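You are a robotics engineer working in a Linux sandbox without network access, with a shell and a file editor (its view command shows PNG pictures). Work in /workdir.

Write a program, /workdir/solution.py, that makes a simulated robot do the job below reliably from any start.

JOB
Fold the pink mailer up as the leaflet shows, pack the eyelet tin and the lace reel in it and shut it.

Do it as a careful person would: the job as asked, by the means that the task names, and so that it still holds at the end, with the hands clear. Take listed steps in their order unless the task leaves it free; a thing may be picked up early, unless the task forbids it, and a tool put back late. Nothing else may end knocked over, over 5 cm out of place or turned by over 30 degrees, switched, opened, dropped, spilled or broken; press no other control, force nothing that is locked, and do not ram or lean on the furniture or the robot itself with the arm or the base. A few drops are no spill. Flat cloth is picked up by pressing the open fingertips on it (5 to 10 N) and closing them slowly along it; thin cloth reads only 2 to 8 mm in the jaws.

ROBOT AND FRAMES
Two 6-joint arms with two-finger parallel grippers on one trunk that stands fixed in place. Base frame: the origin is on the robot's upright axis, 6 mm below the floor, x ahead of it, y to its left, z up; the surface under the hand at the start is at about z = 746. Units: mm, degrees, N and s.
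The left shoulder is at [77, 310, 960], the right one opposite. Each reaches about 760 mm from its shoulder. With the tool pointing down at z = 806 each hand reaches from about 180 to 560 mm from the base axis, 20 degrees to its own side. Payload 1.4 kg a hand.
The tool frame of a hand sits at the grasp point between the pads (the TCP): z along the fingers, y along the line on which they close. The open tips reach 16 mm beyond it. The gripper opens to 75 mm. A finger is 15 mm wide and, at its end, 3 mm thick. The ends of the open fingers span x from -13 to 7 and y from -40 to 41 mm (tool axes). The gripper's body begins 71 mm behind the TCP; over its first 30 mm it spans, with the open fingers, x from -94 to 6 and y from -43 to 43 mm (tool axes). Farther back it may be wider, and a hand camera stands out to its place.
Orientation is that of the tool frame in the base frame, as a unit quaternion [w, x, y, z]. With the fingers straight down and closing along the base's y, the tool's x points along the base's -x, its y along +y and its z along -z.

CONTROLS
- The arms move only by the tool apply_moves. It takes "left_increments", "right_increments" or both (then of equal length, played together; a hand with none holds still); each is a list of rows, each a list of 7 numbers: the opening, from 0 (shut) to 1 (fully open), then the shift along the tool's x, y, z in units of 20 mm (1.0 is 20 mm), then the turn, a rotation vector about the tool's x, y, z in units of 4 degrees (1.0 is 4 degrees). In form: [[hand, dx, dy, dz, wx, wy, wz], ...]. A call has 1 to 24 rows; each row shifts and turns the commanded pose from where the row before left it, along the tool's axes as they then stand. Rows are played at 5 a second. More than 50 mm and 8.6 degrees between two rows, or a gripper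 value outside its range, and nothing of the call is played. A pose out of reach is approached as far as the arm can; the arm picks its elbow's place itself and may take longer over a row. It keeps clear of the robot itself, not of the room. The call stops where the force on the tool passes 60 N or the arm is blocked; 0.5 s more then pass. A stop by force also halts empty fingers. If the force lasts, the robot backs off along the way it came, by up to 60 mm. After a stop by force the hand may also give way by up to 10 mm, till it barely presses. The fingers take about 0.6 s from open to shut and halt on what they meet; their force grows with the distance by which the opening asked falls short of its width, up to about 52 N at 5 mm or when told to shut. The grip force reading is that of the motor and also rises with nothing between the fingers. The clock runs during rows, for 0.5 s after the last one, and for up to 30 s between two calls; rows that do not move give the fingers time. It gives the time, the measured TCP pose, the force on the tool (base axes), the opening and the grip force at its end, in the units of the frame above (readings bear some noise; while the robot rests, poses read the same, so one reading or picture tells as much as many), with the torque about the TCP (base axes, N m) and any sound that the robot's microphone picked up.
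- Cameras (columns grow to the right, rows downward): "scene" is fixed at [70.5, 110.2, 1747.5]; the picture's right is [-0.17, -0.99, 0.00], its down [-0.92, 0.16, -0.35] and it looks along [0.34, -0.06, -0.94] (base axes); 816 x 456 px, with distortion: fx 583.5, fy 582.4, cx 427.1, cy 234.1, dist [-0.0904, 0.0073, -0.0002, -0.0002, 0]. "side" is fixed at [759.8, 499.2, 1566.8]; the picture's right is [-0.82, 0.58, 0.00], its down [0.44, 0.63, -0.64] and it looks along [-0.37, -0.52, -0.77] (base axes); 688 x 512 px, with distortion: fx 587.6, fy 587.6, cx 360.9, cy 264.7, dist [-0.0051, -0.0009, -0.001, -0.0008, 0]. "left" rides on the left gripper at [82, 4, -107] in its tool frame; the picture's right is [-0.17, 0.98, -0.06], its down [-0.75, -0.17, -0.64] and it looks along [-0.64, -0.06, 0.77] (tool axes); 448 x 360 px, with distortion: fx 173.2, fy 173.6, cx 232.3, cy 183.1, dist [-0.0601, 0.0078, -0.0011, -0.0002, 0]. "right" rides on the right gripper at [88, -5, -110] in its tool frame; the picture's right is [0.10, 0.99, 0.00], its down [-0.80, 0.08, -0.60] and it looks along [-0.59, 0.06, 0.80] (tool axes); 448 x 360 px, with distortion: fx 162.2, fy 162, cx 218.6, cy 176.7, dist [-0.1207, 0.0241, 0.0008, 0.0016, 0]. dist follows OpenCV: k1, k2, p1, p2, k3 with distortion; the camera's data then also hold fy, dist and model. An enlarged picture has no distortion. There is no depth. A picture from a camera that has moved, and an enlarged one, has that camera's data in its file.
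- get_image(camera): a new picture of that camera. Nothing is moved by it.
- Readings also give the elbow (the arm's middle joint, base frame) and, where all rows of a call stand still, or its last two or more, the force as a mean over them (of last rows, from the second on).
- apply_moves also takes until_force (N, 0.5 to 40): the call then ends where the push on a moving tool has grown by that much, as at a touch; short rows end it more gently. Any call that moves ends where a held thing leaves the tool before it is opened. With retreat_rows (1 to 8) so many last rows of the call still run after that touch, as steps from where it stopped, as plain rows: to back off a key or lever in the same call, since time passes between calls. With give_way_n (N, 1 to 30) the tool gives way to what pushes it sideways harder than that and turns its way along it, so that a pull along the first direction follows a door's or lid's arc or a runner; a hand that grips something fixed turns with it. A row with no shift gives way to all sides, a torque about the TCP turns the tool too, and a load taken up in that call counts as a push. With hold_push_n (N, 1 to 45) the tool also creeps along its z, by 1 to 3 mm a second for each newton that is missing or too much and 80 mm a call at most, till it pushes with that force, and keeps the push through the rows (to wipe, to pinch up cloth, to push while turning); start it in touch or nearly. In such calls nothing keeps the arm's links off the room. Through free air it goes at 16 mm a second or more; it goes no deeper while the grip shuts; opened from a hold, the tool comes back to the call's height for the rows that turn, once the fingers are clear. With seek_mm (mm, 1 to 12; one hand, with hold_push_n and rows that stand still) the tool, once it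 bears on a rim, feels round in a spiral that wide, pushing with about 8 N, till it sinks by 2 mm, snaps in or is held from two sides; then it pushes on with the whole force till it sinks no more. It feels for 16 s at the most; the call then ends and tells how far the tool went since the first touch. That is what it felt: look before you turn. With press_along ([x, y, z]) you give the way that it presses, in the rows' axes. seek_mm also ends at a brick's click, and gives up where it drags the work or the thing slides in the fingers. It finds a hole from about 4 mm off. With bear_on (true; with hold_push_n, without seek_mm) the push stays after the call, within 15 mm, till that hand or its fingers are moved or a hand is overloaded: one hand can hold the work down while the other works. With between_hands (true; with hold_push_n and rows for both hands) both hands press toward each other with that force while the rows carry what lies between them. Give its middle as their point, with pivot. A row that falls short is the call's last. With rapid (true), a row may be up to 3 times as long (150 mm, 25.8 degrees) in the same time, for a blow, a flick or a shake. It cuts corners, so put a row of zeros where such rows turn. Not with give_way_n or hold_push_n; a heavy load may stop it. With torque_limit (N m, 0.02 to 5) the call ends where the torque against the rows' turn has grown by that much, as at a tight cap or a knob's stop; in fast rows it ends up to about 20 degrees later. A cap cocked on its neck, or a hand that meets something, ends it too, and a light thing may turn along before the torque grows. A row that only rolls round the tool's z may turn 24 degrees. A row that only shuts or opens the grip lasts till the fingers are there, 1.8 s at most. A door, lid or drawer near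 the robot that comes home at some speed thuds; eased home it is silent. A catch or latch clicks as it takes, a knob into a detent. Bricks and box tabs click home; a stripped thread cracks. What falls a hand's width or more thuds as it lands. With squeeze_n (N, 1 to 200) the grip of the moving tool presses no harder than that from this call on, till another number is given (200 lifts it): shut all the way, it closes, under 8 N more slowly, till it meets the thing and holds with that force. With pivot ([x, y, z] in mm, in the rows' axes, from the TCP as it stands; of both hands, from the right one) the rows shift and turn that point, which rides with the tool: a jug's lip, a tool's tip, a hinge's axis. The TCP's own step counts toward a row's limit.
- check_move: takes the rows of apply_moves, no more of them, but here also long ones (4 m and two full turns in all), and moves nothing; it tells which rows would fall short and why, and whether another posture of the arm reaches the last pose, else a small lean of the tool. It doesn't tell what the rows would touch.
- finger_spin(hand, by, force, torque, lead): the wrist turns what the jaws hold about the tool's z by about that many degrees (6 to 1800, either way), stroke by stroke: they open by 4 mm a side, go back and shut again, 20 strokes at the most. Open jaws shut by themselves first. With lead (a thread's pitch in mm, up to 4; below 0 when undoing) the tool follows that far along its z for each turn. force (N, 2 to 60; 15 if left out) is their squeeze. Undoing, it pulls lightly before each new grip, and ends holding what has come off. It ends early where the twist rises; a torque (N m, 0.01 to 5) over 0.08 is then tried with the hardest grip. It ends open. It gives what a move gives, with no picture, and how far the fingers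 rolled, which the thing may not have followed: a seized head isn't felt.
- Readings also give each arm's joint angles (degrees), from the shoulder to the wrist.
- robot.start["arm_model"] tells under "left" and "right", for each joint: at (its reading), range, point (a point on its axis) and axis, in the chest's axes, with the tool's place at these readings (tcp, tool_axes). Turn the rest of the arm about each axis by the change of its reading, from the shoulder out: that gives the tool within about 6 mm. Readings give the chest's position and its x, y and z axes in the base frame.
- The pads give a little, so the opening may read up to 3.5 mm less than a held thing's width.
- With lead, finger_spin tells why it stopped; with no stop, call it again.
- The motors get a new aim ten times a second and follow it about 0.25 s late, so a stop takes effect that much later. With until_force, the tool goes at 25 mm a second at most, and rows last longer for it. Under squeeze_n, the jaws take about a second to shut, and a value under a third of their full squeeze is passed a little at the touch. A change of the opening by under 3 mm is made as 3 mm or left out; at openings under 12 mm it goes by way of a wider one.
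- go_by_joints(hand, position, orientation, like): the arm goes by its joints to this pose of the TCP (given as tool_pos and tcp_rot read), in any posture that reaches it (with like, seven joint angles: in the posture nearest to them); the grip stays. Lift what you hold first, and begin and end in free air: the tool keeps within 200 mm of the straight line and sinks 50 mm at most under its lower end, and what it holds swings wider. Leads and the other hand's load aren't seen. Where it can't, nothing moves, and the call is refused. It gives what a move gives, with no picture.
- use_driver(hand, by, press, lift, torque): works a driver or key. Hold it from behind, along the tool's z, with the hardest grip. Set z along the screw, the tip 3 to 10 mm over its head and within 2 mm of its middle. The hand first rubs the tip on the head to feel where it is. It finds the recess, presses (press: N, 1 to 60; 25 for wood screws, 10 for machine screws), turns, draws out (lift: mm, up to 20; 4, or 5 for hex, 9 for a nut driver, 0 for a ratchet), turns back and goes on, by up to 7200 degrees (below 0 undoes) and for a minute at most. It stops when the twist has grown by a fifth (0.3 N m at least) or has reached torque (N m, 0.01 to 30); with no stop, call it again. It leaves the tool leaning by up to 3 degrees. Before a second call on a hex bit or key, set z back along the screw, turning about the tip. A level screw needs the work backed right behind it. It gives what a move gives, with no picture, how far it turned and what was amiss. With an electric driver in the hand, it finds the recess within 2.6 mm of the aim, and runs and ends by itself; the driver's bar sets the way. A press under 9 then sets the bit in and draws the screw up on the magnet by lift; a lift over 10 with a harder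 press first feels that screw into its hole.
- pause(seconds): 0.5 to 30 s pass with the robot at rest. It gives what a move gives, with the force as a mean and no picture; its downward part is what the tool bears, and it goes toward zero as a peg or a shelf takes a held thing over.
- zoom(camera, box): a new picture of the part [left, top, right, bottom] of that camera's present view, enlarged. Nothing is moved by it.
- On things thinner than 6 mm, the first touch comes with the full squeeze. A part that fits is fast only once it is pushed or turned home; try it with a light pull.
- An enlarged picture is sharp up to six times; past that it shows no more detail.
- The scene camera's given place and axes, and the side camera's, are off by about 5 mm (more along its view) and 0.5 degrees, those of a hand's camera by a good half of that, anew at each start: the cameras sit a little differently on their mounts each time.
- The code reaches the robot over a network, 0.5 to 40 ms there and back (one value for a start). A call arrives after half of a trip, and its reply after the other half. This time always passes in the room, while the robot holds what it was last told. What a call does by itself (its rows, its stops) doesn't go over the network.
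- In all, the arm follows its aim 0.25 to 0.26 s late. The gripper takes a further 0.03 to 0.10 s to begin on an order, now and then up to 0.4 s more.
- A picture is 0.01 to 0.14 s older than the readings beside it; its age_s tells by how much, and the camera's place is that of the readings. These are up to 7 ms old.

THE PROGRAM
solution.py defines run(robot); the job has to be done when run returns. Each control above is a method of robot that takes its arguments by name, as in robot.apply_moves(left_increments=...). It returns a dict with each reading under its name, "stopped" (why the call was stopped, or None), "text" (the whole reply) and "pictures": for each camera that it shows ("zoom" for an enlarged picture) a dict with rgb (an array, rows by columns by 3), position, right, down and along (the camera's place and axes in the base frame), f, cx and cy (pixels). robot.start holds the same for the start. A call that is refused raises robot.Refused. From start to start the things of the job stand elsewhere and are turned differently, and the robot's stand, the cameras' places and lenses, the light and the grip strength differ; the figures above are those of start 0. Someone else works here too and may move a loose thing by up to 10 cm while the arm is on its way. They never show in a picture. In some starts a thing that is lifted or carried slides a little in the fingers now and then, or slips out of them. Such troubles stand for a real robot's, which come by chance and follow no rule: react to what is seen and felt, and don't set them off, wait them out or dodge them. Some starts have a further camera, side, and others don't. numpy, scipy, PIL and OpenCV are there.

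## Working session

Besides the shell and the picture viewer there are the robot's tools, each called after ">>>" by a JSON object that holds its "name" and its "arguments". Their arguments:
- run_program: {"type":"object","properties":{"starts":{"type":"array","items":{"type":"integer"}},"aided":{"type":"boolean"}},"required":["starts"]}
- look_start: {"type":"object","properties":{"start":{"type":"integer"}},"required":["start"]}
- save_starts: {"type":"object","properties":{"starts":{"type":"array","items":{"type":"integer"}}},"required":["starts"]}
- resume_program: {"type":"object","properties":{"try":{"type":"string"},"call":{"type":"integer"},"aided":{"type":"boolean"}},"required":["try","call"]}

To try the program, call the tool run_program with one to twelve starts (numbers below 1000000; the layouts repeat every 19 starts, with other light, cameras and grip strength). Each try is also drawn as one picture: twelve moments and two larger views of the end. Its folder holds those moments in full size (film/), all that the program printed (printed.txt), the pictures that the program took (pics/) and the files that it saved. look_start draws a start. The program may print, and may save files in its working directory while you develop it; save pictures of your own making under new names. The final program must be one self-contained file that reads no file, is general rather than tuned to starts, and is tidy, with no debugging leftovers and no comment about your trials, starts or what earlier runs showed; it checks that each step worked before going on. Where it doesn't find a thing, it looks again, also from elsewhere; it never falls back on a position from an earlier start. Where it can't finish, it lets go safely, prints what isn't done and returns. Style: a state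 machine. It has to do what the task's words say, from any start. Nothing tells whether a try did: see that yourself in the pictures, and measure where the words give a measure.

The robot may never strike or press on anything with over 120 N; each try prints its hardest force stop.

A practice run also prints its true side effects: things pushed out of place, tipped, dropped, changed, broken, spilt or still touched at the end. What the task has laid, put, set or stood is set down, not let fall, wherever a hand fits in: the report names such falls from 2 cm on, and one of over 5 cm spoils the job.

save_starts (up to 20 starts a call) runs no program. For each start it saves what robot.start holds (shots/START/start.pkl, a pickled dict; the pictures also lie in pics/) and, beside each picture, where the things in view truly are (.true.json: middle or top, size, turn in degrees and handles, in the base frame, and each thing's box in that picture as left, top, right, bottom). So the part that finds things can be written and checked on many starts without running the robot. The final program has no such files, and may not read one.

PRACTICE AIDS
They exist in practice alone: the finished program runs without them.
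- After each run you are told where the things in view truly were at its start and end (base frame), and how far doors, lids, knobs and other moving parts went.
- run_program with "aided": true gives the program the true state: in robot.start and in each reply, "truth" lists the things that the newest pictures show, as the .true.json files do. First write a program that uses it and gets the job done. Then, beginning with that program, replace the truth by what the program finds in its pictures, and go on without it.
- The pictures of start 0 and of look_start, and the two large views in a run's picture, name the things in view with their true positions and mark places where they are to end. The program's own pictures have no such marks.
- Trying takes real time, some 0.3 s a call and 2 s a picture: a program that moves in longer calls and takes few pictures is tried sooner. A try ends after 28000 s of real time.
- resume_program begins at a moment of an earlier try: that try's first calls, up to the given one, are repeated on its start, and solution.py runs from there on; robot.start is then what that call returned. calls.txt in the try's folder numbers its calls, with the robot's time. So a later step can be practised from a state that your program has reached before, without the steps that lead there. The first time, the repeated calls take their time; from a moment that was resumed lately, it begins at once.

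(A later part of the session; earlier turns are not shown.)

```bash
cd /workdir; cat src/a_kin.py src/b_card.py src/c_see.py
```

```text
import contextlib
import re
from collections import Counter, namedtuple

import cv2
import numpy as np
from scipy.ndimage import gaussian_filter1d
from scipy.optimize import least_squares
from scipy.spatial.transform import Rotation

HANDS = ('left', 'right')
SIGN = {'left': 1, 'right': -1}
OTHER = {'left': 'right', 'right': 'left'}
EX, EY, EZ = np.eye(3)
DOWN = np.diag([-1.0, 1.0, -1.0])


# ---------------------------------------------------------------- geometry

def vec(*values):
    return np.array(values, float)


def unit(v):
    v = np.asarray(v, float)
    return v / (np.linalg.norm(v, axis=-1, keepdims=True) + 1e-12)


def turn(degrees):
    """Rotation matrix of a rotation vector given in degrees."""
    return cv2.Rodrigues(np.radians(np.asarray(degrees, float)))[0]


def turn_of(matrix):
    return np.degrees(Rotation.from_matrix(matrix).as_rotvec())


def frame(rotation=np.eye(3), origin=(0, 0, 0)):
    pose = np.eye(4)
    pose[:3, :3] = rotation
    pose[:3, 3] = origin
    return pose


def inverse(pose):
    return frame(pose[:3, :3].T, -pose[:3, :3].T @ pose[:3, 3])


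def apply(pose, points):
    return np.asarray(points, float) @ pose[:3, :3].T + pose[:3, 3]


def about(point, degrees):
    """The motion that turns by a rotation vector about a point."""
    rotation = turn(degrees)
    return frame(rotation, point - rotation @ point)


# ---------------------------------------------------------------- arm kinematics

WRIST = vec(-44, 0, -166.3)
JOINT_LOW = vec(-148, -88, 2, -88, 2, -118)
JOINT_HIGH = vec(173, 118, 175, 88, 178, 118)
JOINT_HOME = vec(0, 0, 90, 0, 90, 0)


def chain(hand, q):
    """Tool pose, joint places and joint axes at the joint angles q."""
    s = SIGN[hand]
    links = [vec(60, 300 * s, 960), vec(20, 0, 0), vec(0, 0, 264), vec(245, 0, 60), vec(74, 0, 0), vec(0, 0, 0)]
    local_axes = [-s * EZ, EY, EY, EY, s * EZ, -s * EX]
    place, rotation, places, axes = np.zeros(3), np.eye(3), [], []
    for link, axis, angle in zip(links, local_axes, q - JOINT_HOME):
        place = place + rotation @ link
        places.append(place)
        axes.append(rotation @ axis)
        rotation = rotation @ turn(axis * angle)
    rotation = rotation @ np.column_stack([-EZ, EY, EX])
    return frame(rotation, place - rotation @ WRIST), np.array(places), np.array(axes)


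def joints_for(hand, pose):
    """Joint angles for a tool pose, and how many degrees they stay inside their limits."""
    s = SIGN[hand]
    wrist = apply(pose, WRIST) - vec(60, 300 * s, 960)
    heading = np.degrees(np.arctan2(wrist[1], wrist[0]))
    tool = turn(-heading * EZ) @ pose[:3, :3]
    pitch = np.arctan2(-tool[2, 2], tool[0, 2])
    swing = np.degrees(np.arcsin(np.clip(tool[1, 2], -1, 1)))
    rest = turn(-swing * EZ) @ turn(-np.degrees(pitch) * EY) @ tool
    roll = np.degrees(np.arctan2(rest[2, 1], rest[1, 1]))
    out = np.hypot(wrist[0], wrist[1]) - 20 - 74 * np.cos(pitch)
    up = wrist[2] + 74 * np.sin(pitch)
    upper, fore, span = 264.0, np.hypot(245, 60), np.hypot(out, up)
    bend = np.arccos(np.clip((span ** 2 - upper ** 2 - fore ** 2) / (2 * upper * fore), -1, 1))
    shoulder = np.degrees(np.arctan2(out, up) - np.arctan2(fore * np.sin(bend), upper + fore * np.cos(bend)))
    elbow = np.degrees(bend + np.arctan2(60, 245))
    q = vec(-s * heading, shoulder, elbow, np.degrees(pitch) - shoulder - elbow + 90, 90 + s * swing, -s * roll)
    return q, min(np.min(q - JOINT_LOW), np.min(JOINT_HIGH - q), (upper + fore - 8 - span) / 2)


CHEST_FRONT, CHEST_TOP = 150, 835
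HAND_BALLS = np.array([(0, 0, 10, 7), (-10, 0, -10, 17), (-22, 0, -35, 28), (-44, 0, -112, 30), (-44, 0, -140, 30),
                       (85, 0, -115, 21), (50, 0, -125, 12), (15, 0, -125, 12)]
                      + [(x, y, -72, 26) for x in (-14, -72) for y in (-21, 21)], float)


def arm_balls(hand, q):
    """Middles and radii of balls that cover the hand, the wrist motors and the forearm."""
    pose, places, axes = chain(hand, q)
    out = SIGN[hand] * axes[4]
    arm = [places[4], places[4] + 40 * out, places[4] + 75 * out, places[3],
           *(places[3] + k * (places[2] - places[3]) for k in (0.2, 0.4, 0.6))]
    return np.vstack([apply(pose, HAND_BALLS[:, :3]), arm]), np.r_[HAND_BALLS[:, 3], 36, 38, 38, 42, 32, 32, 32]


def chest_gap(balls):
    middles, radii = balls
    beyond = middles[:, [0, 2]] - (CHEST_FRONT, CHEST_TOP)
    plate = np.linalg.norm(np.maximum(beyond, 0), axis=1) + np.minimum(beyond.max(1), 0)
    post = np.hypot(middles[:, 0] - 60, abs(middles[:, 1]) - 300) - 50 + np.maximum(middles[:, 2] - 1000, 0)
    return (np.minimum(plate, post) - radii).min()


def arm_gap(one, other):
    return (np.linalg.norm(one[0][:, None] - other[0], axis=2) - one[1][:, None] - other[1]).min()


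# ---------------------------------------------------------------- the mailer

# The mailer's frame: the origin in the middle of its base, x toward the lid, y to the left.
CARD = 3.0


def both_sides(half):
    return half + [(x, -y) for x, y in reversed(half)]


def mailer_panels():
    """For each panel its parent, a point of its crease, the way it runs from there, and its flat outline."""
    notch = [(-110.5 + 11 * np.sin(a), 11 * np.cos(a)) for a in np.radians([0, 35, 70])]
    panels = {
        'base': (None, (49, 0), (-1, 0), both_sides([(-49, 78.2), (49, 78.2)])),
        'front': ('base', (-49, 0), (-1, 0), both_sides([(-49, 75), (-110.5, 75)] + notch)),
        'back': ('base', (49, 0), (1, 0), both_sides([(49, 75), (110, 75)])),
        'lid': ('back', (110, 0), (1, 0), both_sides([(110, 67), (205.5, 67)])),
        'flap': ('lid', (205.5, 0), (1, 0),
                 both_sides([(205.5, 62.5), (240, 62.5), (247.8, 61), (254.5, 56.5), (259, 49.8), (260.5, 42)])),
    }
    for side, s in SIGN.items():
        ear = [(52.5, 75), (52.5, 116), (56, 120), (92.5, 120), (107.5, 94.5), (108, 75)]
        wing = [(112, 67), (113.5, 76), (121, 92), (134, 106), (153, 119.5), (181.5, 119.5), (198.5, 67)]
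        for name, parent, crease, outline in [
            ('front ear', 'front', 75, [(-x, y) for x, y in ear]),
            ('back ear', 'back', 75, ear),
            ('wing', 'lid', 67, wing),
            ('outer', 'base', 78.2, [(-50.5, 78.2), (-50.5, 139.2), (50.5, 139.2), (50.5, 78.2)]),
            ('top', side + ' outer', 139.2, [(-46.5, 139.2), (-46.2, 146.2), (46.2, 146.2), (46.5, 139.2)]),
            ('inner', side + ' top', 146.2, [(-46.2, 146.2), (-43.5, 205.5), (43.5, 205.5), (46.2, 146.2)]),
        ]:
            panels[f'{side} {name}'] = (parent, (0, s * crease), (0, s), [(x, s * y) for x, y in outline])
    return {name: (parent, vec(*point, 0), vec(*way, 0), np.array([vec(x, y, 0) for x, y in outline]))
            for name, (parent, point, way, outline) in panels.items()}


PANELS = mailer_panels()


def panel_poses(angles):
    """The motion of each panel from the flat blank at these crease angles."""
    poses = {None: np.eye(4)}
    for name, (parent, point, way, _) in PANELS.items():
        angle = angles.get(name, 0)
        poses[name] = poses[parent] @ about(point, angle * vec(way[1], -way[0], 0)) if angle else poses[parent]
    return poses


def rim_of(outline, step=3):
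    """Points along an outline and their outward normals."""
    points, normals = [], []
    following = np.roll(outline, -1, 0)
    sense = np.sign(np.cross(outline, following)[:, 2].sum())
    for a, b in zip(outline, following):
        for distance in np.arange(2, np.linalg.norm(b - a) - 1.9, step):
            points.append(a + distance * unit(b - a))
            normals.append(sense * np.cross(unit(b - a), EZ))
    return np.array(points), np.array(normals)


RIMS = {name: rim_of(outline) for name, (*_, outline) in PANELS.items()}


# ---------------------------------------------------------------- pictures

TABLE_HEIGHT = 746


def camera_pose(picture):
    """The camera's pose in the base frame, as the robot tells it."""
    u, _, v = np.linalg.svd(np.column_stack([picture['right'], picture['down'], picture['along']]))
    return frame(u @ v, picture['position'])


def nudge(values):
    return frame(turn(values[:3]), values[3:])


def sample(image, pixels):
    """The image's values at an array of pixels; 0 outside it."""
    grid = np.clip(pixels, -1e4, 1e4).astype('f4').reshape(len(pixels), -1, 2)
    return cv2.remap(image, grid, None, cv2.INTER_LINEAR).reshape(pixels.shape[:-1] + image.shape[2:])


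class View:
    """A picture and the pose of its camera."""

    def __init__(self, picture, pose):
        self.pose = pose
        self.rgb = cv2.GaussianBlur(picture['rgb'].astype('f4'), (0, 0), 0.7)
        self.size = vec(*self.rgb.shape[1::-1])
        self.focal = vec(picture['f'], picture.get('fy', picture['f']))
        self.centre = vec(picture['cx'], picture['cy'])
        self.distortion = picture.get('dist')
        red, green, blue = cv2.split(self.rgb)
        self.pink = red - green + 1.2 * np.minimum(blue - green, 0)

    def pixels(self, points, pose=None):
        """Where points show; those that the lens doesn't take in land far outside the picture."""
        local = apply(inverse(self.pose if pose is None else pose), points)
        flat = local[..., :2] / np.maximum(local[..., 2:], 5)
        if self.distortion is not None:
            k1, k2, p1, p2, k3 = self.distortion
            x, y = flat[..., 0], flat[..., 1]
            r = np.minimum(x * x + y * y, 2.5)
            gain = np.where(r < 2.5, 1 + k1 * r + k2 * r ** 2 + k3 * r ** 3, 3)
            flat = np.stack([x * gain + 2 * p1 * x * y + p2 * (r + 2 * x * x),
                             y * gain + 2 * p2 * x * y + p1 * (r + 2 * y * y)], -1)
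        return self.centre + self.focal * flat

    def holds(self, pixels):
        return ((pixels > 1) & (pixels < self.size - 2)).all(-1)

    def box_round(self, points):
        pixels = self.pixels(points)
        return np.r_[np.maximum(pixels.min(0), 0), np.minimum(pixels.max(0), self.size)].tolist()


class Plan:
    """A grid over a level plane: rows run along x and columns along y."""

    def __init__(self, low, high, step):
        self.low, self.step = vec(*low), step
        self.xy = np.stack(np.meshgrid(*(np.arange(a, b, step) for a, b in zip(low, high)), indexing='ij'), -1)

    def pixels(self, view, height):
        return view.pixels(np.dstack([self.xy, np.full(self.xy.shape[:2], height)]))

    def cells(self, points):
        return ((np.asarray(points)[..., :2] - self.low) / self.step)[..., ::-1]

    def mask(self, outlines):
        mask = np.zeros(self.xy.shape[:2], 'u1')
        for outline in outlines:
            cv2.fillPoly(mask, [np.round(self.cells(outline) * 16).astype('i4')], 1, shift=4)
        return mask


def disc(radius):
    return cv2.getStructuringElement(cv2.MORPH_ELLIPSE, (2 * int(radius) + 1,) * 2)


def find_flat_blank(view, middle, height):
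    """The pose of the flat blank on a level plane, to some millimetres, and how well it matches."""
    plan, patch = Plan(middle - 620, middle + 620, 4), Plan((-292, -292), (293, 293), 4)
    pink = np.clip(sample(view.pink, plan.pixels(view, height)), 0, 50)
    best = (0, None)
    for yaw in range(-180, 180, 3):
        inside = patch.mask([outline @ turn(yaw * EZ).T for *_, outline in PANELS.values()])
        ring = cv2.dilate(inside, disc(6)) - inside
        match = cv2.matchTemplate(pink, (inside / inside.sum() - ring / ring.sum()).astype('f4'), cv2.TM_CCORR)
        _, score, _, (column, row) = cv2.minMaxLoc(match)
        if score > best[0]:
            best = (score, frame(turn(yaw * EZ), (*plan.xy[row, column] + 292, height)))
    return best[::-1]


def blank_rim():
    """Points on the upper rim of the flat blank that have bare table beside them, and their outward normals."""
    plan = Plan((-130, -230), (280, 230), 0.5)
    card = plan.mask([outline for *_, outline in PANELS.values()])
    points, normals = np.vstack([RIMS[name][0] for name in PANELS]), np.vstack([RIMS[name][1] for name in PANELS])
    free = sample(card, plan.cells(points[:, None] + normals[:, None] * vec(3, 6, 9)[:, None])).max(1) == 0
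    free &= (abs(points[:, 1]) < 204) | (abs(points[:, 0]) > 12)
    return points[free] + CARD / 2 * EZ, normals[free]


BLANK_RIM = blank_rim()


def rim_contrast(view, pose):
    points, normals = BLANK_RIM
    pixels = view.pixels(points[::3, None] + normals[::3, None] * vec(-7, 7)[:, None], pose)
    pink = np.clip(sample(view.pink, pixels), 0, 45)
    return (pink[:, 0] - pink[:, 1]) @ view.holds(pixels).all(1)


def sight_flat_blank(view, reaches):
    """Corrects the camera's pose by the flat blank's rim. Tells whether the rim was found."""
    points, normals = BLANK_RIM
    for reach in reaches:
        pixels = view.pixels(points)
        along = unit(view.pixels(points + np.cross(normals, EZ)) - pixels)
        across = along[:, ::-1] * (-1, 1)
        across *= np.sign(((view.pixels(points + normals) - pixels) * across).sum(1))[:, None]
        steps = np.arange(-reach - 3, reach + 3.1, 0.25)
        lines = pixels[:, None] + across[:, None] * steps[:, None]
        pink, light = sample(view.pink, lines), sample(view.rgb, lines).mean(-1)
        peak = gaussian_filter1d(pink, 2, order=1)[:, 12:-12].argmin(1)
        rows = np.arange(len(peak))
        good = view.holds(lines).all(1) & (pink[rows, peak] - pink[rows, peak + 24] > 16)
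        good &= light[rows, peak + 24] > 0.4 * light[rows, peak]
        if good.sum() < 80:
            return False
        found = lines[rows, peak + 12][good]
        fit = least_squares(lambda x: ((view.pixels(points[good], view.pose @ nudge(x)) - found) * across[good]).sum(1),
                            np.zeros(6), loss='cauchy', f_scale=max(0.4, reach / 6), max_nfev=30)
        view.pose = view.pose @ nudge(fit.x)
    return np.mean(abs(fit.fun) < 1) > 0.7
```

```bash
cd /workdir; cat src/d_arm.py src/e_cal.py src/g_job.py
```

```text
# ---------------------------------------------------------------- moving the arms

TIP = vec(0, 0, 16)
NO_FORCE = vec(0, 0, 0)
STIFFNESS = vec(80, 80, 80, 10, 10, 10)
FRICTION = vec(0.23, 0.23, 0.23, 0.42, 0.45, 0.38)
DROOP = vec(0, 0.015, 0.015, 0, 0, 0)
LINK_MASSES = (1.4, 0.9, 0.46, 0.4, 0.7)


class Trouble(Exception):
    """A step can't go on as planned."""


def reading(reply, hand):
    w, x, y, z = reply[hand + '_tcp_rot']
    return frame(Rotation.from_quat([x, y, z, w]).as_matrix(), reply[hand + '_tool_pos'])


def blend(first, last, share, point=TIP):
    """A pose between two others, with the given point of the tool on a straight line."""
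    rotation = first[:3, :3] @ turn(share * turn_of(first[:3, :3].T @ last[:3, :3]))
    return frame(rotation, (1 - share) * apply(first, point) + share * apply(last, point) - rotation @ point)


def rows_between(first, last, millimetres, degrees):
    step = inverse(first) @ last
    return int(np.ceil(max(np.linalg.norm(step[:3, 3]) / millimetres, np.linalg.norm(turn_of(step[:3, :3])) / degrees)))


def joint_torques(places, axes, point, force):
    return (np.cross(point - places, force) * axes).sum(1) / 1000


def weight_torques(hand, q):
    pose, places, axes = chain(hand, q)
    middles = [*(places[1:4] + places[2:5]) / 2, places[4], apply(pose, (-44, 0, -90))]
    return sum(joint_torques(places, axes, middle, -9.81 * mass * EZ) * (np.arange(6) <= link)
               for link, (middle, mass) in enumerate(zip(middles, LINK_MASSES), 1))


def error_causes(hand, q, lag=np.zeros(6)):
    """What parts the true joint angles from their readings: offset, sag, play under weight, play when driven."""
    weight = weight_torques(hand, q)
    return np.array([np.ones(6), weight, np.tanh(weight / 0.05), np.tanh(lag / 0.1)])


class Arm:
    """One arm, its calibration and the moves that are queued for it."""

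    def __init__(self, hand, start):
        self.hand, self.sign = hand, SIGN[hand]
        self.errors, self.stand = np.zeros((4, 6)), np.eye(4)
        self.read = self.commanded = self.aim = self.goal = reading(start, hand)
        self.mount = inverse(self.read) @ camera_pose(start['pictures'][hand])
        self.width = self.grip = min(start[hand + '_gripper_width'], 75)
        self.q, self.lead = joints_for(hand, self.read)[0], np.zeros(6)
        self.work, self.point, self.force = np.eye(4), TIP, NO_FORCE
        self.queue = []

    def joints(self):
        """The joint readings and the causes of their errors."""
        q = joints_for(self.hand, self.read)[0]
        return q, error_causes(self.hand, q, joints_for(self.hand, self.commanded)[0] - q)

    def pose(self):
        q, causes = self.joints()
        return self.stand @ chain(self.hand, q + (self.errors * causes).sum(0))[0]

    def place(self):
        """Where the tool's working point is, in the frame of the work."""
        return apply(inverse(self.work) @ self.pose(), self.point)

    def lag(self):
        return apply(inverse(self.work) @ self.goal, self.point) - self.place()

    def joints_at(self, pose):
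        return joints_for(self.hand, inverse(self.stand) @ pose)

    def can(self, place, rotation, point=TIP):
        """Whether the arm can take a pose in the frame of the work."""
        q, room = self.joints_at(self.work @ frame(rotation, place - rotation @ point))
        return room > 2 and chest_gap(arm_balls(self.hand, q)) > 36

    def joints_near(self, pose):
        """Joint angles for a pose; at the end of its reach the hand leans a little toward the shoulder."""
        tip = apply(pose, self.point)
        axis = unit(np.cross(tip - (60, 300 * self.sign, 0), EZ))
        for lean in np.arange(0, 12, 0.5):
            q, room = self.joints_at(about(tip, lean * axis) @ pose)
            if room > 0:
                return q
        raise Trouble(f'the {self.hand} arm does not reach')

    def to(self, place=None, rotation=None, point=None, grip=None, force=NO_FORCE, pace=25, swing=7, rows=1):
        """Queues a straight move of the working point in the frame of the work, pushing with a force at its end."""
        self.point = self.point if point is None else vec(*point)
        self.grip = self.grip if grip is None else grip
        now = inverse(self.work) @ self.goal
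        place = apply(now, self.point) if place is None else vec(*place)
        rotation = now[:3, :3] if rotation is None else rotation
        first, last = self.goal, self.work @ frame(rotation, place - rotation @ self.point)
        before, after = self.force, self.work[:3, :3] @ vec(*force)
        count = max(rows, rows_between(first, last, pace, swing))
        for share in np.arange(1, count + 1) / count:
            self.add(blend(first, last, share, self.point), before + share * (after - before))

    def by(self, shift, **how):
        self.to(apply(inverse(self.work) @ self.goal, self.point) + shift, **how)

    def add(self, goal, force):
        """Queues the command under which the soft joints come to a pose and push with a force there."""
        q = self.joints_near(goal)
        causes = error_causes(self.hand, q)
        q = q - (self.errors * causes).sum(0)
        friction = FRICTION + 0.055 * abs(causes[1])
        self.lead = np.clip(self.lead + 8 * (q - self.q), -friction, friction)
        pose, places, axes = chain(self.hand, q)
        push = np.degrees(joint_torques(places, axes, apply(pose, self.point), force) / STIFFNESS)
        aim = q + self.lead + push - DROOP * causes[1]
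        if chest_gap(arm_balls(self.hand, aim)) < 20:
            raise Trouble(f'the {self.hand} hand would come too near the chest')
        self.goal, self.force, self.q = goal, force, q
        self.queue.append((chain(self.hand, aim)[0], self.grip, q))

    def row(self, aim, grip):
        step = inverse(self.commanded) @ aim
        self.commanded = aim
        return [float(np.clip(grip / 75, 0, 1)), *step[:3, 3] / 20, *turn_of(step[:3, :3]) / 4]


class Body:
    """Both arms and the calls that move them."""

    def __init__(self, robot):
        self.robot = robot
        self.arms = {hand: Arm(hand, robot.start) for hand in HANDS}
        self.left, self.right = self.arms.values()
        self.news = ''

    def take(self, reply):
        self.news += reply['text']
        for hand, arm in self.arms.items():
            arm.read, arm.width = reading(reply, hand), reply[hand + '_gripper_width']

    def pause(self, seconds):
        self.take(self.robot.pause(seconds=seconds))

    def check_apart(self):
        paths = [[q for *_, q in arm.queue] or [arm.q] for arm in self.arms.values()]
        for row in range(max(map(len, paths))):
            if arm_gap(*(arm_balls(hand, path[min(row, len(path) - 1)]) for hand, path in zip(HANDS, paths))) < 2:
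                raise Trouble('the arms would meet')

    def play(self, **options):
        """Plays the queued moves of both arms together, and goes on where card only slipped in the fingers."""
        self.check_apart()
        while self.left.queue or self.right.queue:
            moving = [arm for arm in self.arms.values() if arm.queue]
            rows, steps = {arm.hand: [] for arm in moving}, []
            for step in range(max(len(arm.queue) for arm in moving)):
                targets = [(arm, arm.commanded, *arm.queue[min(step, len(arm.queue) - 1)][:2]) for arm in moving]
                count = max(1, *(rows_between(first, last, 45, 8.4) for _, first, last, _ in targets))
                if len(steps) + count > 24:
                    break
                steps += [step] * count
                for arm, first, last, grip in targets:
                    rows[arm.hand] += [arm.row(blend(first, last, (k + 1) / count), grip) for k in range(count)]
            reply = self.robot.apply_moves(**{hand + '_increments': rows[hand] for hand in rows}, **options)
            self.take(reply)
            stop = re.search(r'row (\d+)', reply['stopped'] or '')
            played = steps[min(int(stop[1]), len(steps)) - 1 if stop else -1] + 1
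            for arm in moving:
                arm.aim, arm.queue = arm.queue[:played][-1][0], arm.queue[played:]
            if reply['stopped']:
                options = {}
                for arm in self.arms.values():
                    arm.commanded, arm.queue = arm.read, arm.queue or [(arm.aim, arm.grip, arm.q)]
                if 'left the tool' not in reply['stopped']:
                    raise Trouble(reply['stopped'])
            elif 'out of reach' in reply['text']:
                self.find_commanded()
                raise Trouble('an arm fell short of its aim')

    def find_commanded(self):
        """Makes the poses where the hands are the commanded ones."""
        for hand, arm in self.arms.items():
            x, y, z, w = Rotation.from_matrix(arm.read[:3, :3]).as_quat()
            arm.commanded = arm.read
            with contextlib.suppress(self.robot.Refused):
                self.take(self.robot.go_by_joints(hand=hand, position=arm.read[:3, 3].tolist(), orientation=[w, x, y, z]))

    def forget_moves(self):
        for arm in self.arms.values():
            arm.queue, arm.goal, arm.force, arm.q = [], arm.pose(), NO_FORCE, arm.joints()[0]


def sin(degrees):
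    return np.sin(np.radians(degrees))


def cos(degrees):
    return np.cos(np.radians(degrees))


def across(arm, back=0, out=0):
    """The jaws close along y, the camera is toward the robot; the hand leans back and out to its own side."""
    return turn(-arm.sign * out * EX) @ turn(-back * EY) @ DOWN


def along(arm, out=0, back=0):
    """The jaws close along x, the camera is on the outside; the hand leans out to its own side and back."""
    return turn(-back * EY) @ turn(-arm.sign * out * EX) @ turn(-arm.sign * 90 * EZ) @ DOWN


# ---------------------------------------------------------------- calibration on the flat blank

# Rows: joint offsets, sag, play under weight, play when driven, the arm's stand, the camera's mount.
ERROR_MEANS = np.array([[0] * 6, [0, 0.045, 0.03, 0.3, 0.2, 0], [0] * 6, [-0.15, -0.03, 0, -0.03, -0.04, -0.04],
                        [0] * 6, [0] * 6])
ERROR_SPREADS = np.array([[3] * 6, [0.05, 0.05, 0.05, 0.3, 0.3, 0.3], [0.1, 0.1, 0.1, 0.2, 0.2, 0.2], [0.1] * 6,
                          [0.7, 0.7, 1, 12, 12, 12], [0.3, 0.3, 0.3, 3, 3, 3]])

# Hand postures and fingertip places (x, y to the hand's side, z) from which a hand's camera sights the blank.
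SIGHTINGS = [
    (across, 0, 50, (30, 200, 120)), (across, 30, 25, (70, 130, 90)), (across, 45, 0, (50, 70, 100)),
    (across, 20, -15, (0, 40, 70)), (across, 0, 0, (50, 120, 60)), (across, 5, 10, (-10, 170, 70)),
    (along, 45, 0, (0, 110, 70)), (along, 35, 25, (80, 40, 90)), (along, 30, -10, (-20, 10, 60)),
    (along, 0, 0, (-50, 30, 70)), (along, 10, 35, (40, 70, 100)),
]


def sight_from_afar(view):
    """Finds the flat blank in a view whose direction is off by several degrees."""
    turns = [view.pose @ frame(turn((x, y, z))) for x in range(-12, 13, 3) for y in range(-12, 13, 3) for z in (-4, 0, 4)]
    view.pose = max(turns, key=lambda pose: rim_contrast(view, pose))
    return sight_flat_blank(view, (14, 8, 5, 3, 2))


def fit_arm(arm, blank, mount, sightings):
    """Fits the arm's errors to camera poses that were sighted on the blank. Gives the misses in millimetres."""
    def model(x):
        x = ERROR_MEANS + x.reshape(6, 6) * ERROR_SPREADS
        return x[:4], blank @ nudge(x[4]) @ inverse(blank), mount @ nudge(x[5])

    def misses(x):
        errors, stand, camera = model(x)
        steps = [inverse(stand @ chain(arm.hand, q + (errors * causes).sum(0))[0]) @ blank @ seen @ inverse(camera)
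                 for q, causes, seen in sightings]
        return np.array([np.r_[step[:3, 3], 3 * turn_of(step[:3, :3])] for step in steps])

    fit = least_squares(lambda x: np.r_[misses(x).ravel(), x / 2], np.zeros(36), loss='soft_l1', max_nfev=25)
    arm.errors, arm.stand, arm.mount = model(fit.x)
    return np.linalg.norm(misses(fit.x)[:, :3], axis=1)


def park(body, *arms):
    for arm in arms:
        arm.work = np.eye(4)
        arm.to((230, 430 * arm.sign, 930), DOWN, TIP, pace=40, swing=8)
    body.play()


def sighting_poses(arm, blank):
    """The sighting poses that this arm can take, each brought toward the middle of its reach as far as needed."""
    for posture, first, second, (x, y, z) in SIGHTINGS:
        rotation, place = posture(arm, first, second), apply(blank, (x, y * arm.sign, z))
        for share in np.arange(0, 1, 0.1):
            tip = place + share * (vec(370, 130 * arm.sign, place[2]) - place)
            q, room = arm.joints_at(frame(rotation, tip - rotation @ TIP))
            if room > 6 and chest_gap(arm_balls(arm.hand, q)) > 45:
                yield tip, rotation
                break


def calibrate_arm(body, arm, blank):
    shots = []
    for tip, rotation in list(sighting_poses(arm, blank)):
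        arm.to(tip, rotation, TIP, grip=0, pace=40, swing=8)
        arm.to()
        body.play()
        picture = body.robot.get_image(camera=arm.hand)['pictures'][arm.hand]
        mount = inverse(arm.read) @ camera_pose(picture)
        shots.append((*arm.joints(), View(picture, inverse(blank) @ arm.pose() @ arm.mount)))
    park(body, arm)
    sightings = [(q, causes, view.pose) for q, causes, view in shots if sight_from_afar(view)]
    if len(sightings) < 6 or np.median(fit_arm(arm, blank, mount, sightings)) > 1.5:
        raise Trouble(f'the {arm.hand} camera does not find the blank where it lay')
    body.forget_moves()


# ---------------------------------------------------------------- what the job knows

BLANK_BOX = np.array([(x, y, 0) for x in (-135, 285) for y in (-230, 230)], float)


class Job:
    """The robot, and what it knows of the mailer and the table."""

    def __init__(self, robot):
        self.robot, self.body = robot, Body(robot)
        self.left, self.right = self.body.left, self.body.right
        self.scene_fix = np.eye(4)
        self.overview = self.mailer = None
        self.angles = dict.fromkeys(PANELS, 0.0)

    def other(self, arm):
        return self.body.arms[OTHER[arm.hand]]

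    def set_mailer(self, pose):
        self.mailer = self.left.work = self.right.work = pose

    def scene(self, points=None):
        """A new view of the scene camera, enlarged round the points if some are given."""
        if points is None:
            picture = self.robot.get_image(camera='scene')['pictures']['scene']
        else:
            picture = self.robot.zoom(camera='scene', box=self.overview.box_round(points))['pictures']['zoom']
        return View(picture, self.scene_fix @ camera_pose(picture))

    def hand_view(self, arm):
        return View(self.robot.get_image(camera=arm.hand)['pictures'][arm.hand], arm.pose() @ arm.mount)

    def stand_back(self, *arms):
        """Queues the way to where a hand is clear of the mailer and its camera watches it."""
        x, y, z = self.mailer[:3, 3]
        for arm in arms:
            arm.work = frame(origin=(np.clip(x, 300, 400), np.clip(y, -80, 80), z))
            arm.to((30, 230 * arm.sign, 130), across(arm, 0, 50), TIP, pace=40, swing=8)
            arm.work = self.mailer

    def look(self, moved=()):
        self.stand_back(self.left, self.right)
        self.body.play()
        self.glance(moved)

    def glance(self, moved=()):
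        pass


def survey(job):
    """Finds the flat blank, and calibrates the scene camera and both arms on it."""
    park(job.body, job.left, job.right)
    job.overview = job.scene()
    rough, score = find_flat_blank(job.overview, vec(400, 0), TABLE_HEIGHT)
    view = job.scene(apply(rough, BLANK_BOX))
    told, view.pose = view.pose, inverse(rough) @ view.pose
    if score < 12 or not sight_flat_blank(view, (16, 8, 5, 3, 2)):
        raise Trouble('the flat mailer is not in sight')
    seen = told @ inverse(view.pose)
    blank = frame(turn(turn_of(seen[:3, :3]) * EZ), seen[:3, 3])
    fix = blank @ inverse(seen)
    job.scene_fix, job.overview.pose = fix @ job.scene_fix, fix @ job.overview.pose
    for arm in (job.left, job.right):
        calibrate_arm(job.body, arm, blank)
    job.set_mailer(blank)
```

```bash
cd /workdir; cat src/h_fold.py
```

```text
# ---------------------------------------------------------------- folding the tray

CORNER = vec(6.5, 0, 16)
PINCH = vec(0, 0, 8)
SETTING_TIME = 6


def press_down(arm, x, y, grip, rotation=None):
    """Queues holding the card on the table with both fingertips."""
    arm.to((x, y, 110), along(arm, 38) if rotation is None else rotation, CORNER, grip, pace=40)
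    arm.to((x, y, 10))
    arm.to((x, y, CARD / 2), force=-EZ, pace=3)
    arm.to(force=-14 * EZ, rows=3)


def let_up(arm):
    arm.to(rows=3)
    arm.by(10 * EZ, pace=5)
    arm.by(100 * EZ)


def pinch(body, arm, place, squeeze=18):
    """Shuts the fingers on one layer of card."""
    arm.to(place, grip=0, rows=7)
    body.play(squeeze_n=squeeze)
    if arm.width > 4:
        body.pause(1)
    if not 0.8 < arm.width < 5:
        raise Trouble(f'the {arm.hand} fingers missed the card')


class Hinge:
    """A flat panel that turns about a crease: a point of the crease, the way the panel runs and its length."""

    def __init__(self, point, way, length):
        self.point, self.way, self.length = vec(*point, 0), vec(*way, 0), length
        self.axis = np.cross(self.way, EZ)

    def turned(self, angle, out, up=0):
        return turn(angle * self.axis) @ (out * self.way + up * EZ)

    def place(self, angle, out, up=0):
        return self.point + self.turned(angle, out, up)

    def angle_of(self, place):
        return np.degrees(np.arctan2(place[2] + 1, (place - self.point) @ self.way))

    def pad(self, rotation, height=0):
        """The point on the shut fingers that faces the panel's edge, at a height over their tips."""
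        x, y, _ = -self.way @ rotation
        return 6.5 if max(x, -rotation[2, 0]) > 0.1 else 0.7, np.sign(y) * (3 + 0.135 * height), 16 - height


def lift_edge(body, arm, hinge, rotation, top, push=5, roll=0.6):
    """Presses a fingertip against a flat panel's cut edge and lifts the panel by friction to an angle."""
    length, way = hinge.length, hinge.way
    arm.to(hinge.place(0, length + 8, 90), rotation, hinge.pad(rotation), 0, pace=40)
    arm.to(hinge.place(0, length + 8, 5))
    body.play()
    arm.to(hinge.place(0, length + 5, -2.5), force=-EZ, pace=2)
    arm.to(hinge.place(0, length + 4, -2.5), force=-6 * EZ)
    body.play()
    for out, inward, down in ((3, 0, 2.5), (-1, 2, 2.5), (-2, push + 2, 3), (-2, push + 2, 5), (-2, push, 3)):
        arm.to(hinge.place(0, length + out, -3), force=-inward * way - down * EZ, pace=2)
    body.play()
    reached = aim = 0
    lift = push / 4
    for _ in range(8):
        for aim in np.linspace(aim, min(reached + 18, top + 3), 4)[1:]:
            arm.to(hinge.place(aim, length - 2, -1.5), turn(roll * min(aim, 55) * hinge.axis) @ rotation,
                   force=hinge.turned(aim, -push, lift), pace=9, swing=5)
        body.play()
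        reached = hinge.angle_of(arm.place())
        lift += 0.1 * (aim - reached)
        if reached > top - 3:
            break
    for out in (0, 3, 12):
        arm.to(hinge.place(min(reached, top + 5), length + out))
    arm.by(hinge.turned(top, 8), rotation=rotation)


def push_over(body, arm, hinge, rotation, rest, leans, push, end=174):
    """Lays a panel that stands a little open over flat, and holds it there till its crease has set."""
    def leaning(angle):
        return turn(-np.interp(angle, (90, 150), leans) * hinge.axis) @ rotation

    length, way = hinge.length, hinge.way
    height = min(length * sin(rest) - 2, 12)
    edge = hinge.place(rest, length, -1.5)
    arm.to(edge + 12 * way + 10 * EZ, leaning(0), hinge.pad(rotation, height), 0)
    arm.to(edge + 10 * way)
    body.play()
    arm.to(edge + 3 * way, pace=3)
    arm.to(edge, force=-2 * way, pace=3)
    arm.to(force=-push * way)
    body.play()
    for angle in np.arange(rest + 5, 91, 7):
        inward = np.interp(angle, (50, 80), (push, 0))
        arm.to(hinge.place(angle, length - 1, -1.5), force=hinge.turned(angle, -inward, 1.5), pace=12)
    for angle in (*range(100, end - 1, 9), end, end):
        arm.to(hinge.place(angle, length - height, -1.5), leaning(angle), hinge.pad(rotation),
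               force=hinge.turned(angle, 0, angle / 30), pace=12)
    body.play()
    body.pause(SETTING_TIME)
    for angle in np.linspace(end - 14, 0.43 * end, 7):
        arm.to(hinge.place(angle, length - height, -1.5), leaning(angle), pace=15)
    arm.by(60 * EZ)


def fold_back_ear(job, arm):
    holder, s = job.other(arm), arm.sign
    hinge = Hinge((75, 75 * s), (0, s), 45)
    press_down(holder, 0, -50 * s, 45)
    job.body.play()
    lift_edge(job.body, arm, hinge, turn(20 * s * EZ) @ across(arm), 42, 5, 0.5)
    push_over(job.body, arm, hinge, across(arm), 15, (12, 0), 4)
    job.stand_back(arm)
    job.body.play()
    let_up(holder)
    job.angles[arm.hand + ' back ear'] = 102


def on_back_ear(arm, angle):
    return vec(49, 75 * arm.sign, 0) + turn(-angle * EY) @ vec(39, 0, 29)


def swing_back_wall(job, arm, back, end):
    """Pinches the standing back ear and turns the back wall up by it. The hand keeps its hold."""
    start = job.angles['back']
    beside = on_back_ear(arm, start) - 4 * arm.sign * EY
    arm.to(beside + turn(-back * EY) @ vec(-15, 0, 70), across(arm, back), PINCH, 30, pace=40)
    arm.to(beside + turn(-back * EY) @ vec(0, 0, 30))
    arm.to(beside, pace=10)
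    job.body.play()
    pinch(job.body, arm, on_back_ear(arm, start))
    for angle in np.linspace(start, end, int((end - start) / 5) + 2):
        arm.to(on_back_ear(arm, angle), across(arm, back + angle - start), force=turn(-angle * EY) @ vec(-0.6, 0, 0.8))
    job.body.play()
    job.angles['back'] = end


def leave_pinch(arm, grip=24):
    """Queues opening the fingers, drawing them up along the card and going out to the hand's own side."""
    jaws = arm.goal[:3, 1] @ arm.work[:3, :3]
    arm.to(grip=grip, rows=3)
    arm.by(55 * unit(EZ - jaws[2] * jaws))
    arm.by((0, 30 * arm.sign, 15))


def raise_back_wall(job):
    arm, start = job.right, job.angles['back']
    back, end = start - 38, start
    while back < 45 and not arm.can(on_back_ear(arm, start) + 30 * EZ, across(arm, back), PINCH):
        back += 2
    while end < 89 and back + end - start < 52 and arm.can(on_back_ear(arm, end), across(arm, back + end - start), PINCH):
        end += 2
    press_down(job.left, -25, 35, 36)
    job.body.play()
    swing_back_wall(job, job.right, back, end)
    job.body.pause(SETTING_TIME)
    leave_pinch(job.right)
    job.stand_back(job.right)
    job.body.play()
    let_up(job.left)
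    job.angles['back'] = 0.58 * end


def slide(job, arm, target):
    """Slides the mailer over the table under two fingertips."""
    press_down(arm, -32, 10 * arm.sign, 66)
    job.body.play()
    way = unit(target[:3, 3] - job.mailer[:3, 3])
    arm.work = target
    arm.to((-32, 10 * arm.sign, CARD / 2), along(arm, 38), force=4 * way @ target[:3, :3] - 12 * EZ, pace=6, swing=2)
    job.body.play()
    arm.to(arm.place(), force=-8 * EZ)
    let_up(arm)
    job.set_mailer(target)


def tip_on_lid(job, arm):
    """Presses the back wall flat, so that the base rocks up off the table."""
    hinge, start = Hinge((49, 15 * arm.sign), (1, 0), 61), job.angles['back']
    arm.to(hinge.place(start, 50, 12) + 60 * EZ, along(arm, 38), CORNER + 16 * arm.sign * EY, 29, pace=40)
    arm.to(hinge.place(start, 50, 12))
    for angle in np.linspace(start, 0, 9):
        arm.to(hinge.place(angle, 50, CARD / 2), pace=6)
    arm.to(force=-10 * EZ, rows=2)


def raise_front_wall(job):
    """Takes the front wall in the air, and keeps it up while the base comes down again."""
    body, arm, holder = job.body, job.right, job.left

    def hold(base, wall, out=42):
        return vec(49 - 98 * cos(base) - out * cos(wall), 36 * arm.sign, 98 * sin(base) + out * sin(wall))

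    tip_on_lid(job, holder)
    body.play()
    start, steep = job.angles['back'], 60
    rotation = along(arm, 35, 90 - steep)
    arm.to(hold(start, start) + 55 * vec(-cos(steep), 0, sin(steep)), rotation, PINCH, 60, pace=40)
    arm.to(hold(start, start), pace=15)
    body.play(squeeze_n=200)
    for angle in np.linspace(start, steep, 5):
        arm.to(hold(angle, angle), grip=np.interp(angle, (start, steep), (60, 20)))
    pinch(body, arm, None, 22)
    let_up(holder)
    job.stand_back(holder)
    body.play()
    for share in np.linspace(0, 1, 12):
        wall = steep + share * (95 - steep)
        arm.to(hold(steep * (1 - share), wall), along(arm, 35, 90 - wall), force=-3 * share * EZ)
    body.play()
    job.set_mailer(frame(origin=(380, -20, job.mailer[2, 3])))
    arm.to(hold(0, 95), along(arm, 35, -5), pace=8, swing=2)
    body.play()
    arm.to(hold(0, 78), along(arm, 35, 12))
    leave_pinch(arm, 50)
    job.angles['front'] = 55


def fold_front_wall(job):
    arm, holder = job.right, job.left
    press_down(holder, 22, 5, 30, along(holder, 38, -8))
    holder.to(force=(-2, 0, -15))
    job.body.play()
    arm.to((-100, -30, 100), along(arm, 35), CORNER, 0, pace=40)
    push_over(job.body, arm, Hinge((-49, -30), (-1, 0), 61.5), along(arm, 35), job.angles['front'], (0, 28), 1.5, 150)
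    job.stand_back(arm)
    job.body.play()
    let_up(holder)
    job.angles['front'] = 100


def hold_front_wall(job, arm):
    """Holds the mailer down by its front wall, and that upright."""
    hinge = Hinge((-49, 48 * arm.sign), (-1, 0), 61.5)
    above = hinge.place(job.angles['front'], 110)
    arm.to(above, along(arm, 36), TIP, 46, pace=40)
    arm.to(hinge.place(job.angles['front'], 45) - 8 * arm.sign * EY - 4 * EZ, pace=15)
    job.body.play()
    arm.to(hinge.place(91, 41) - 8 * arm.sign * EY, along(arm, 36, -1))
    pinch(job.body, arm, None)
    arm.to(force=-8 * EZ, rows=2)
    job.body.play()
    job.angles['front'] = 91


def brace(holder, arm, share=1):
    """Queues for the holding hand the force that meets the other hand's push."""
    push = share * arm.force @ holder.work[:3, :3]
    holder.to(force=(-push[0], -push[1], holder.force[2]), rows=len(arm.queue) - len(holder.queue))


def lead(job, arm, places, axes, rotations, force):
    """Pushes held card along a path. The aim stays just ahead of the finger, and the force follows its lag."""
    holder, last, aim, reached = job.other(arm), len(places) - 1, 0, 0
    for _ in range(last):
        for aim in range(aim + 1, min(reached + 3, last) + 1) or [aim]:
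            arm.to(places[aim], rotations[aim], force=axes[aim] @ force)
        brace(holder, arm)
        job.body.play()
        lag = arm.lag() - holder.lag() * (1, 1, 0)
        reached = np.linalg.norm(places - (places[aim] - lag), axis=1).argmin()
        force = force + 0.07 * lag @ axes[aim]
        if aim == last and reached >= last - 1:
            return
        if np.linalg.norm(force) > 11:
            break
    raise Trouble(f'the card does not give way to the {arm.hand} finger')


def sweep_flat(job, arm, crease, way, side, radius, rotation, gap=0):
    """Sweeps a flap of an upright panel round with one finger, and pinches it flat on the panel till it has set."""
    body, holder, grip = job.body, job.other(arm), min(74, radius + 24)
    finger = (0, np.sign(rotation[:, 1] @ side) * (grip / 2 + 1.5), 16)

    def ahead(angle):
        return cos(angle) * side - sin(angle) * way

    def behind(angle):
        clear = 1.5 + 3 * abs(cos(angle)) + 9 * abs(sin(angle))
        return crease + radius * ahead(angle - 90) - clear * ahead(angle)

    arm.to(behind(-22) + 75 * EZ, rotation, finger, grip, pace=40)
    arm.to(behind(-22), pace=15)
    body.play(squeeze_n=200)
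    arm.to(behind(0), pace=6)
    angles = range(0, 161, 8)
    lead(job, arm, [behind(angle) for angle in angles],
         [np.column_stack([ahead(angle - 100), ahead(angle - 10)]) for angle in angles], [rotation] * len(angles), vec(0, 2))
    flat = crease - (radius + 4) * way
    for width in range(int(grip) - 10, 14, -10):
        arm.to(flat + (min((behind(160) - crease) @ side, width - 3) - width / 2) * side, point=TIP, grip=width,
               force=-side)
    arm.to(flat + max(gap / 2 - 2, 1.5) * side, grip=gap, rows=6)
    brace(holder, arm)
    body.play(squeeze_n=22)
    body.pause(SETTING_TIME)
    arm.to(flat + 6 * way + 5 * side, grip=24, rows=2)
    arm.to(crease - 12 * way + 4 * side, grip=44, rows=3)
    arm.to(crease + 30 * way, pace=12)
    arm.by(75 * EZ)


def fold_front_ear(job, arm):
    holder, s = job.other(arm), arm.sign
    hold_front_wall(job, holder)
    sweep_flat(job, arm, vec(-49, 75 * s, 18), s * EY, EX, 33, along(arm, 35))
    job.stand_back(arm)
    job.body.play()
    leave_pinch(holder)
    job.angles[arm.hand + ' front ear'] = 102


def inner_wall(arm, outer, top, inner):
    return panel_poses({arm.hand + ' outer': outer, arm.hand + ' top': top, arm.hand + ' inner': inner})[arm.hand + ' inner']


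def follow(job, arm, holder):
    """Shifts the working hand's frame by as much as the holding hand has given way."""
    arm.work = job.mailer @ frame(origin=-holder.lag() * (1, 1, 0))


def lift_side_wall(job, arm):
    """Tilts the mailer to get a finger under its side wall, stands that up and creases its top."""
    body, holder, s = job.body, job.other(arm), arm.sign
    spot, finger = vec(-28, 161 * s, -CARD / 2), vec(6.5, -2 * s, 16)
    hold_front_wall(job, holder)
    held = inverse(job.mailer) @ holder.goal
    tilted = about(vec(0, -205 * s, 0), 10 * s * EX) @ held
    holder.to(apply(tilted, holder.point), tilted[:3, :3], swing=2)
    under = vec(spot[0], 178 * s, 32)
    arm.to(under + (0, 50 * s, 70), across(arm, 20, 45), finger, 0, pace=40)
    arm.to(under + (0, 45 * s, 8))
    body.play()
    arm.to(under, pace=10)
    body.play()
    holder.to(apply(held, holder.point), held[:3, :3], rows=8)
    holder.to(force=-8 * EZ, rows=2)
    arm.to(apply(inner_wall(arm, 55, 0, 0), spot), rows=8, force=(0, -0.7 * s, 0.5))
    for outer in (67, 79, 90):
        arm.to(apply(inner_wall(arm, outer, 0, 0), spot), across(arm, 20, 45 - (outer - 55) / 2), force=-1.5 * s * EY)
    brace(holder, arm)
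    body.play()
    for top in range(10, 101, 15):
        follow(job, arm, holder)
        pose = inner_wall(arm, 90, top, 10)
        arm.to(apply(pose, spot), force=4 * pose[:3, 2] - s * EY, rows=2)
        brace(holder, arm)
        if top % 30 == 10:
            body.play()
    body.pause(SETTING_TIME)
    for angle in (80, 65, 50, 40):
        arm.to(apply(inner_wall(arm, angle, angle, 0), spot), pace=15)
        brace(holder, arm)
    arm.by((0, 25 * s, 40))
    job.stand_back(arm)
    body.play()
    leave_pinch(holder)
    job.angles.update({arm.hand + ' outer': 50, arm.hand + ' top': 50, arm.hand + ' inner': 5})


def stand_outer_wall(job, arm, spot, back):
    """Queues standing the outer wall up: by the inner wall, or with the outer finger if that is bent far over."""
    s, finger = arm.sign, (6.5, -38 * arm.sign, 16)
    outer, top, inner = (job.angles[f'{arm.hand} {name}'] for name in ('outer', 'top', 'inner'))
    if top + inner < 75:
        first = apply(inner_wall(arm, outer - 10, top, inner), spot)
        arm.to(first + 60 * EZ, across(arm, back, 20), finger, 74, pace=40)
        arm.to(first)
        for angle in np.linspace(outer, 90, 6):
            arm.to(apply(inner_wall(arm, angle, top + (angle - outer) / 3, inner), spot), force=(0, -s * angle / 60, -0.5))
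    else:
        arm.to((spot[0], 125 * s, 150), across(arm, back, 34), finger, 74, pace=40)
        arm.to((spot[0], 125 * s, 82))
        arm.to((spot[0], 20 * s, 82), force=-2.5 * s * EY, pace=10)


def roll_side_wall(job, arm):
    """Rolls the inner wall over the ears with one finger, and pinches the two walls together."""
    body, s, back = job.body, arm.sign, 25
    spot = vec(-12, 192 * s, -CARD / 2)

    def roll(top, inner, lean, inward):
        pose = inner_wall(arm, 90, top, inner)
        tip = apply(pose, spot)
        grip = (82 - s * tip[1]) / cos(lean)
        arm.to(tip, across(arm, back, lean), (6.5, -s * grip / 2, 16), grip, (0, -inward * s, 2 * pose[2, 2]), 8, rows=2)

    stand_outer_wall(job, arm, spot, back)
    roll(75, 18, 20, 1.5)
    body.play(squeeze_n=16)
    for step in ((80, 22, 19, 1.5), (85, 28, 17, 1), (88, 40, 14, 1), (86, 55, 10, 0), (84, 70, 6, 0), (78, 84, 0, 0)):
        roll(*step)
    body.play()
    low = 9 + np.clip(arm.lag()[2], -4, 2)
    for squeeze in (26, 36, 46):
        arm.to((spot[0], 70 * s, low), across(arm, back, -2), CORNER, 27, force=-EZ, rows=3)
        arm.to((spot[0], 72 * s, low), grip=0, rows=2)
        arm.to((spot[0], 74 * s, low + 5), across(arm, back, 5), force=EZ, rows=6)
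        body.play(squeeze_n=squeeze)
        if 6 < arm.width < 10.5:
            return
    raise Trouble(f'the {arm.hand} walls do not close')


def press_tab_home(job, arm):
    """Draws the pinched inner wall down into its slot, then presses on the wall's top till the tab has clicked."""
    body, holder, s = job.body, job.other(arm), arm.sign
    arm.to(rotation=across(arm, 25), rows=2)
    arm.to(force=-14 * EZ, rows=6)
    body.play(squeeze_n=8)
    arm.to(arm.place(), rows=2)
    leave_pinch(arm, 36)
    leave_pinch(holder)
    job.stand_back(holder)
    arm.to((-15, 150 * s, 85), along(arm, 20, 15), TIP, 24, pace=40)
    arm.to((-8, 80 * s, 80), along(arm, 3))
    arm.to((-8, 73 * s, 68))
    body.play()
    arm.by(arm.lag() * EY - 4 * EZ, force=-EZ, pace=2)
    for force in (16, 24, 32):
        arm.to(force=-force * EZ, rows=5)
        body.play()
        if 'click' in body.news:
            break
    arm.to(rows=3)
    arm.by(15 * EZ, pace=8)
    arm.to((-15, 160 * s, 90), along(arm, 20, 15))
    job.angles.update({arm.hand + ' outer': 90, arm.hand + ' top': 87, arm.hand + ' inner': 93})


def lock_side_wall(job, arm):
    """The other hand holds the back wall upright if it isn't yet, or else the front wall."""
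    if job.angles['back'] < 75:
        swing_back_wall(job, job.other(arm), job.angles['back'] - 37, 87)
        job.glance(['back'])
    else:
        hold_front_wall(job, job.other(arm))
    job.body.news = ''
    roll_side_wall(job, arm)
    press_tab_home(job, arm)
```

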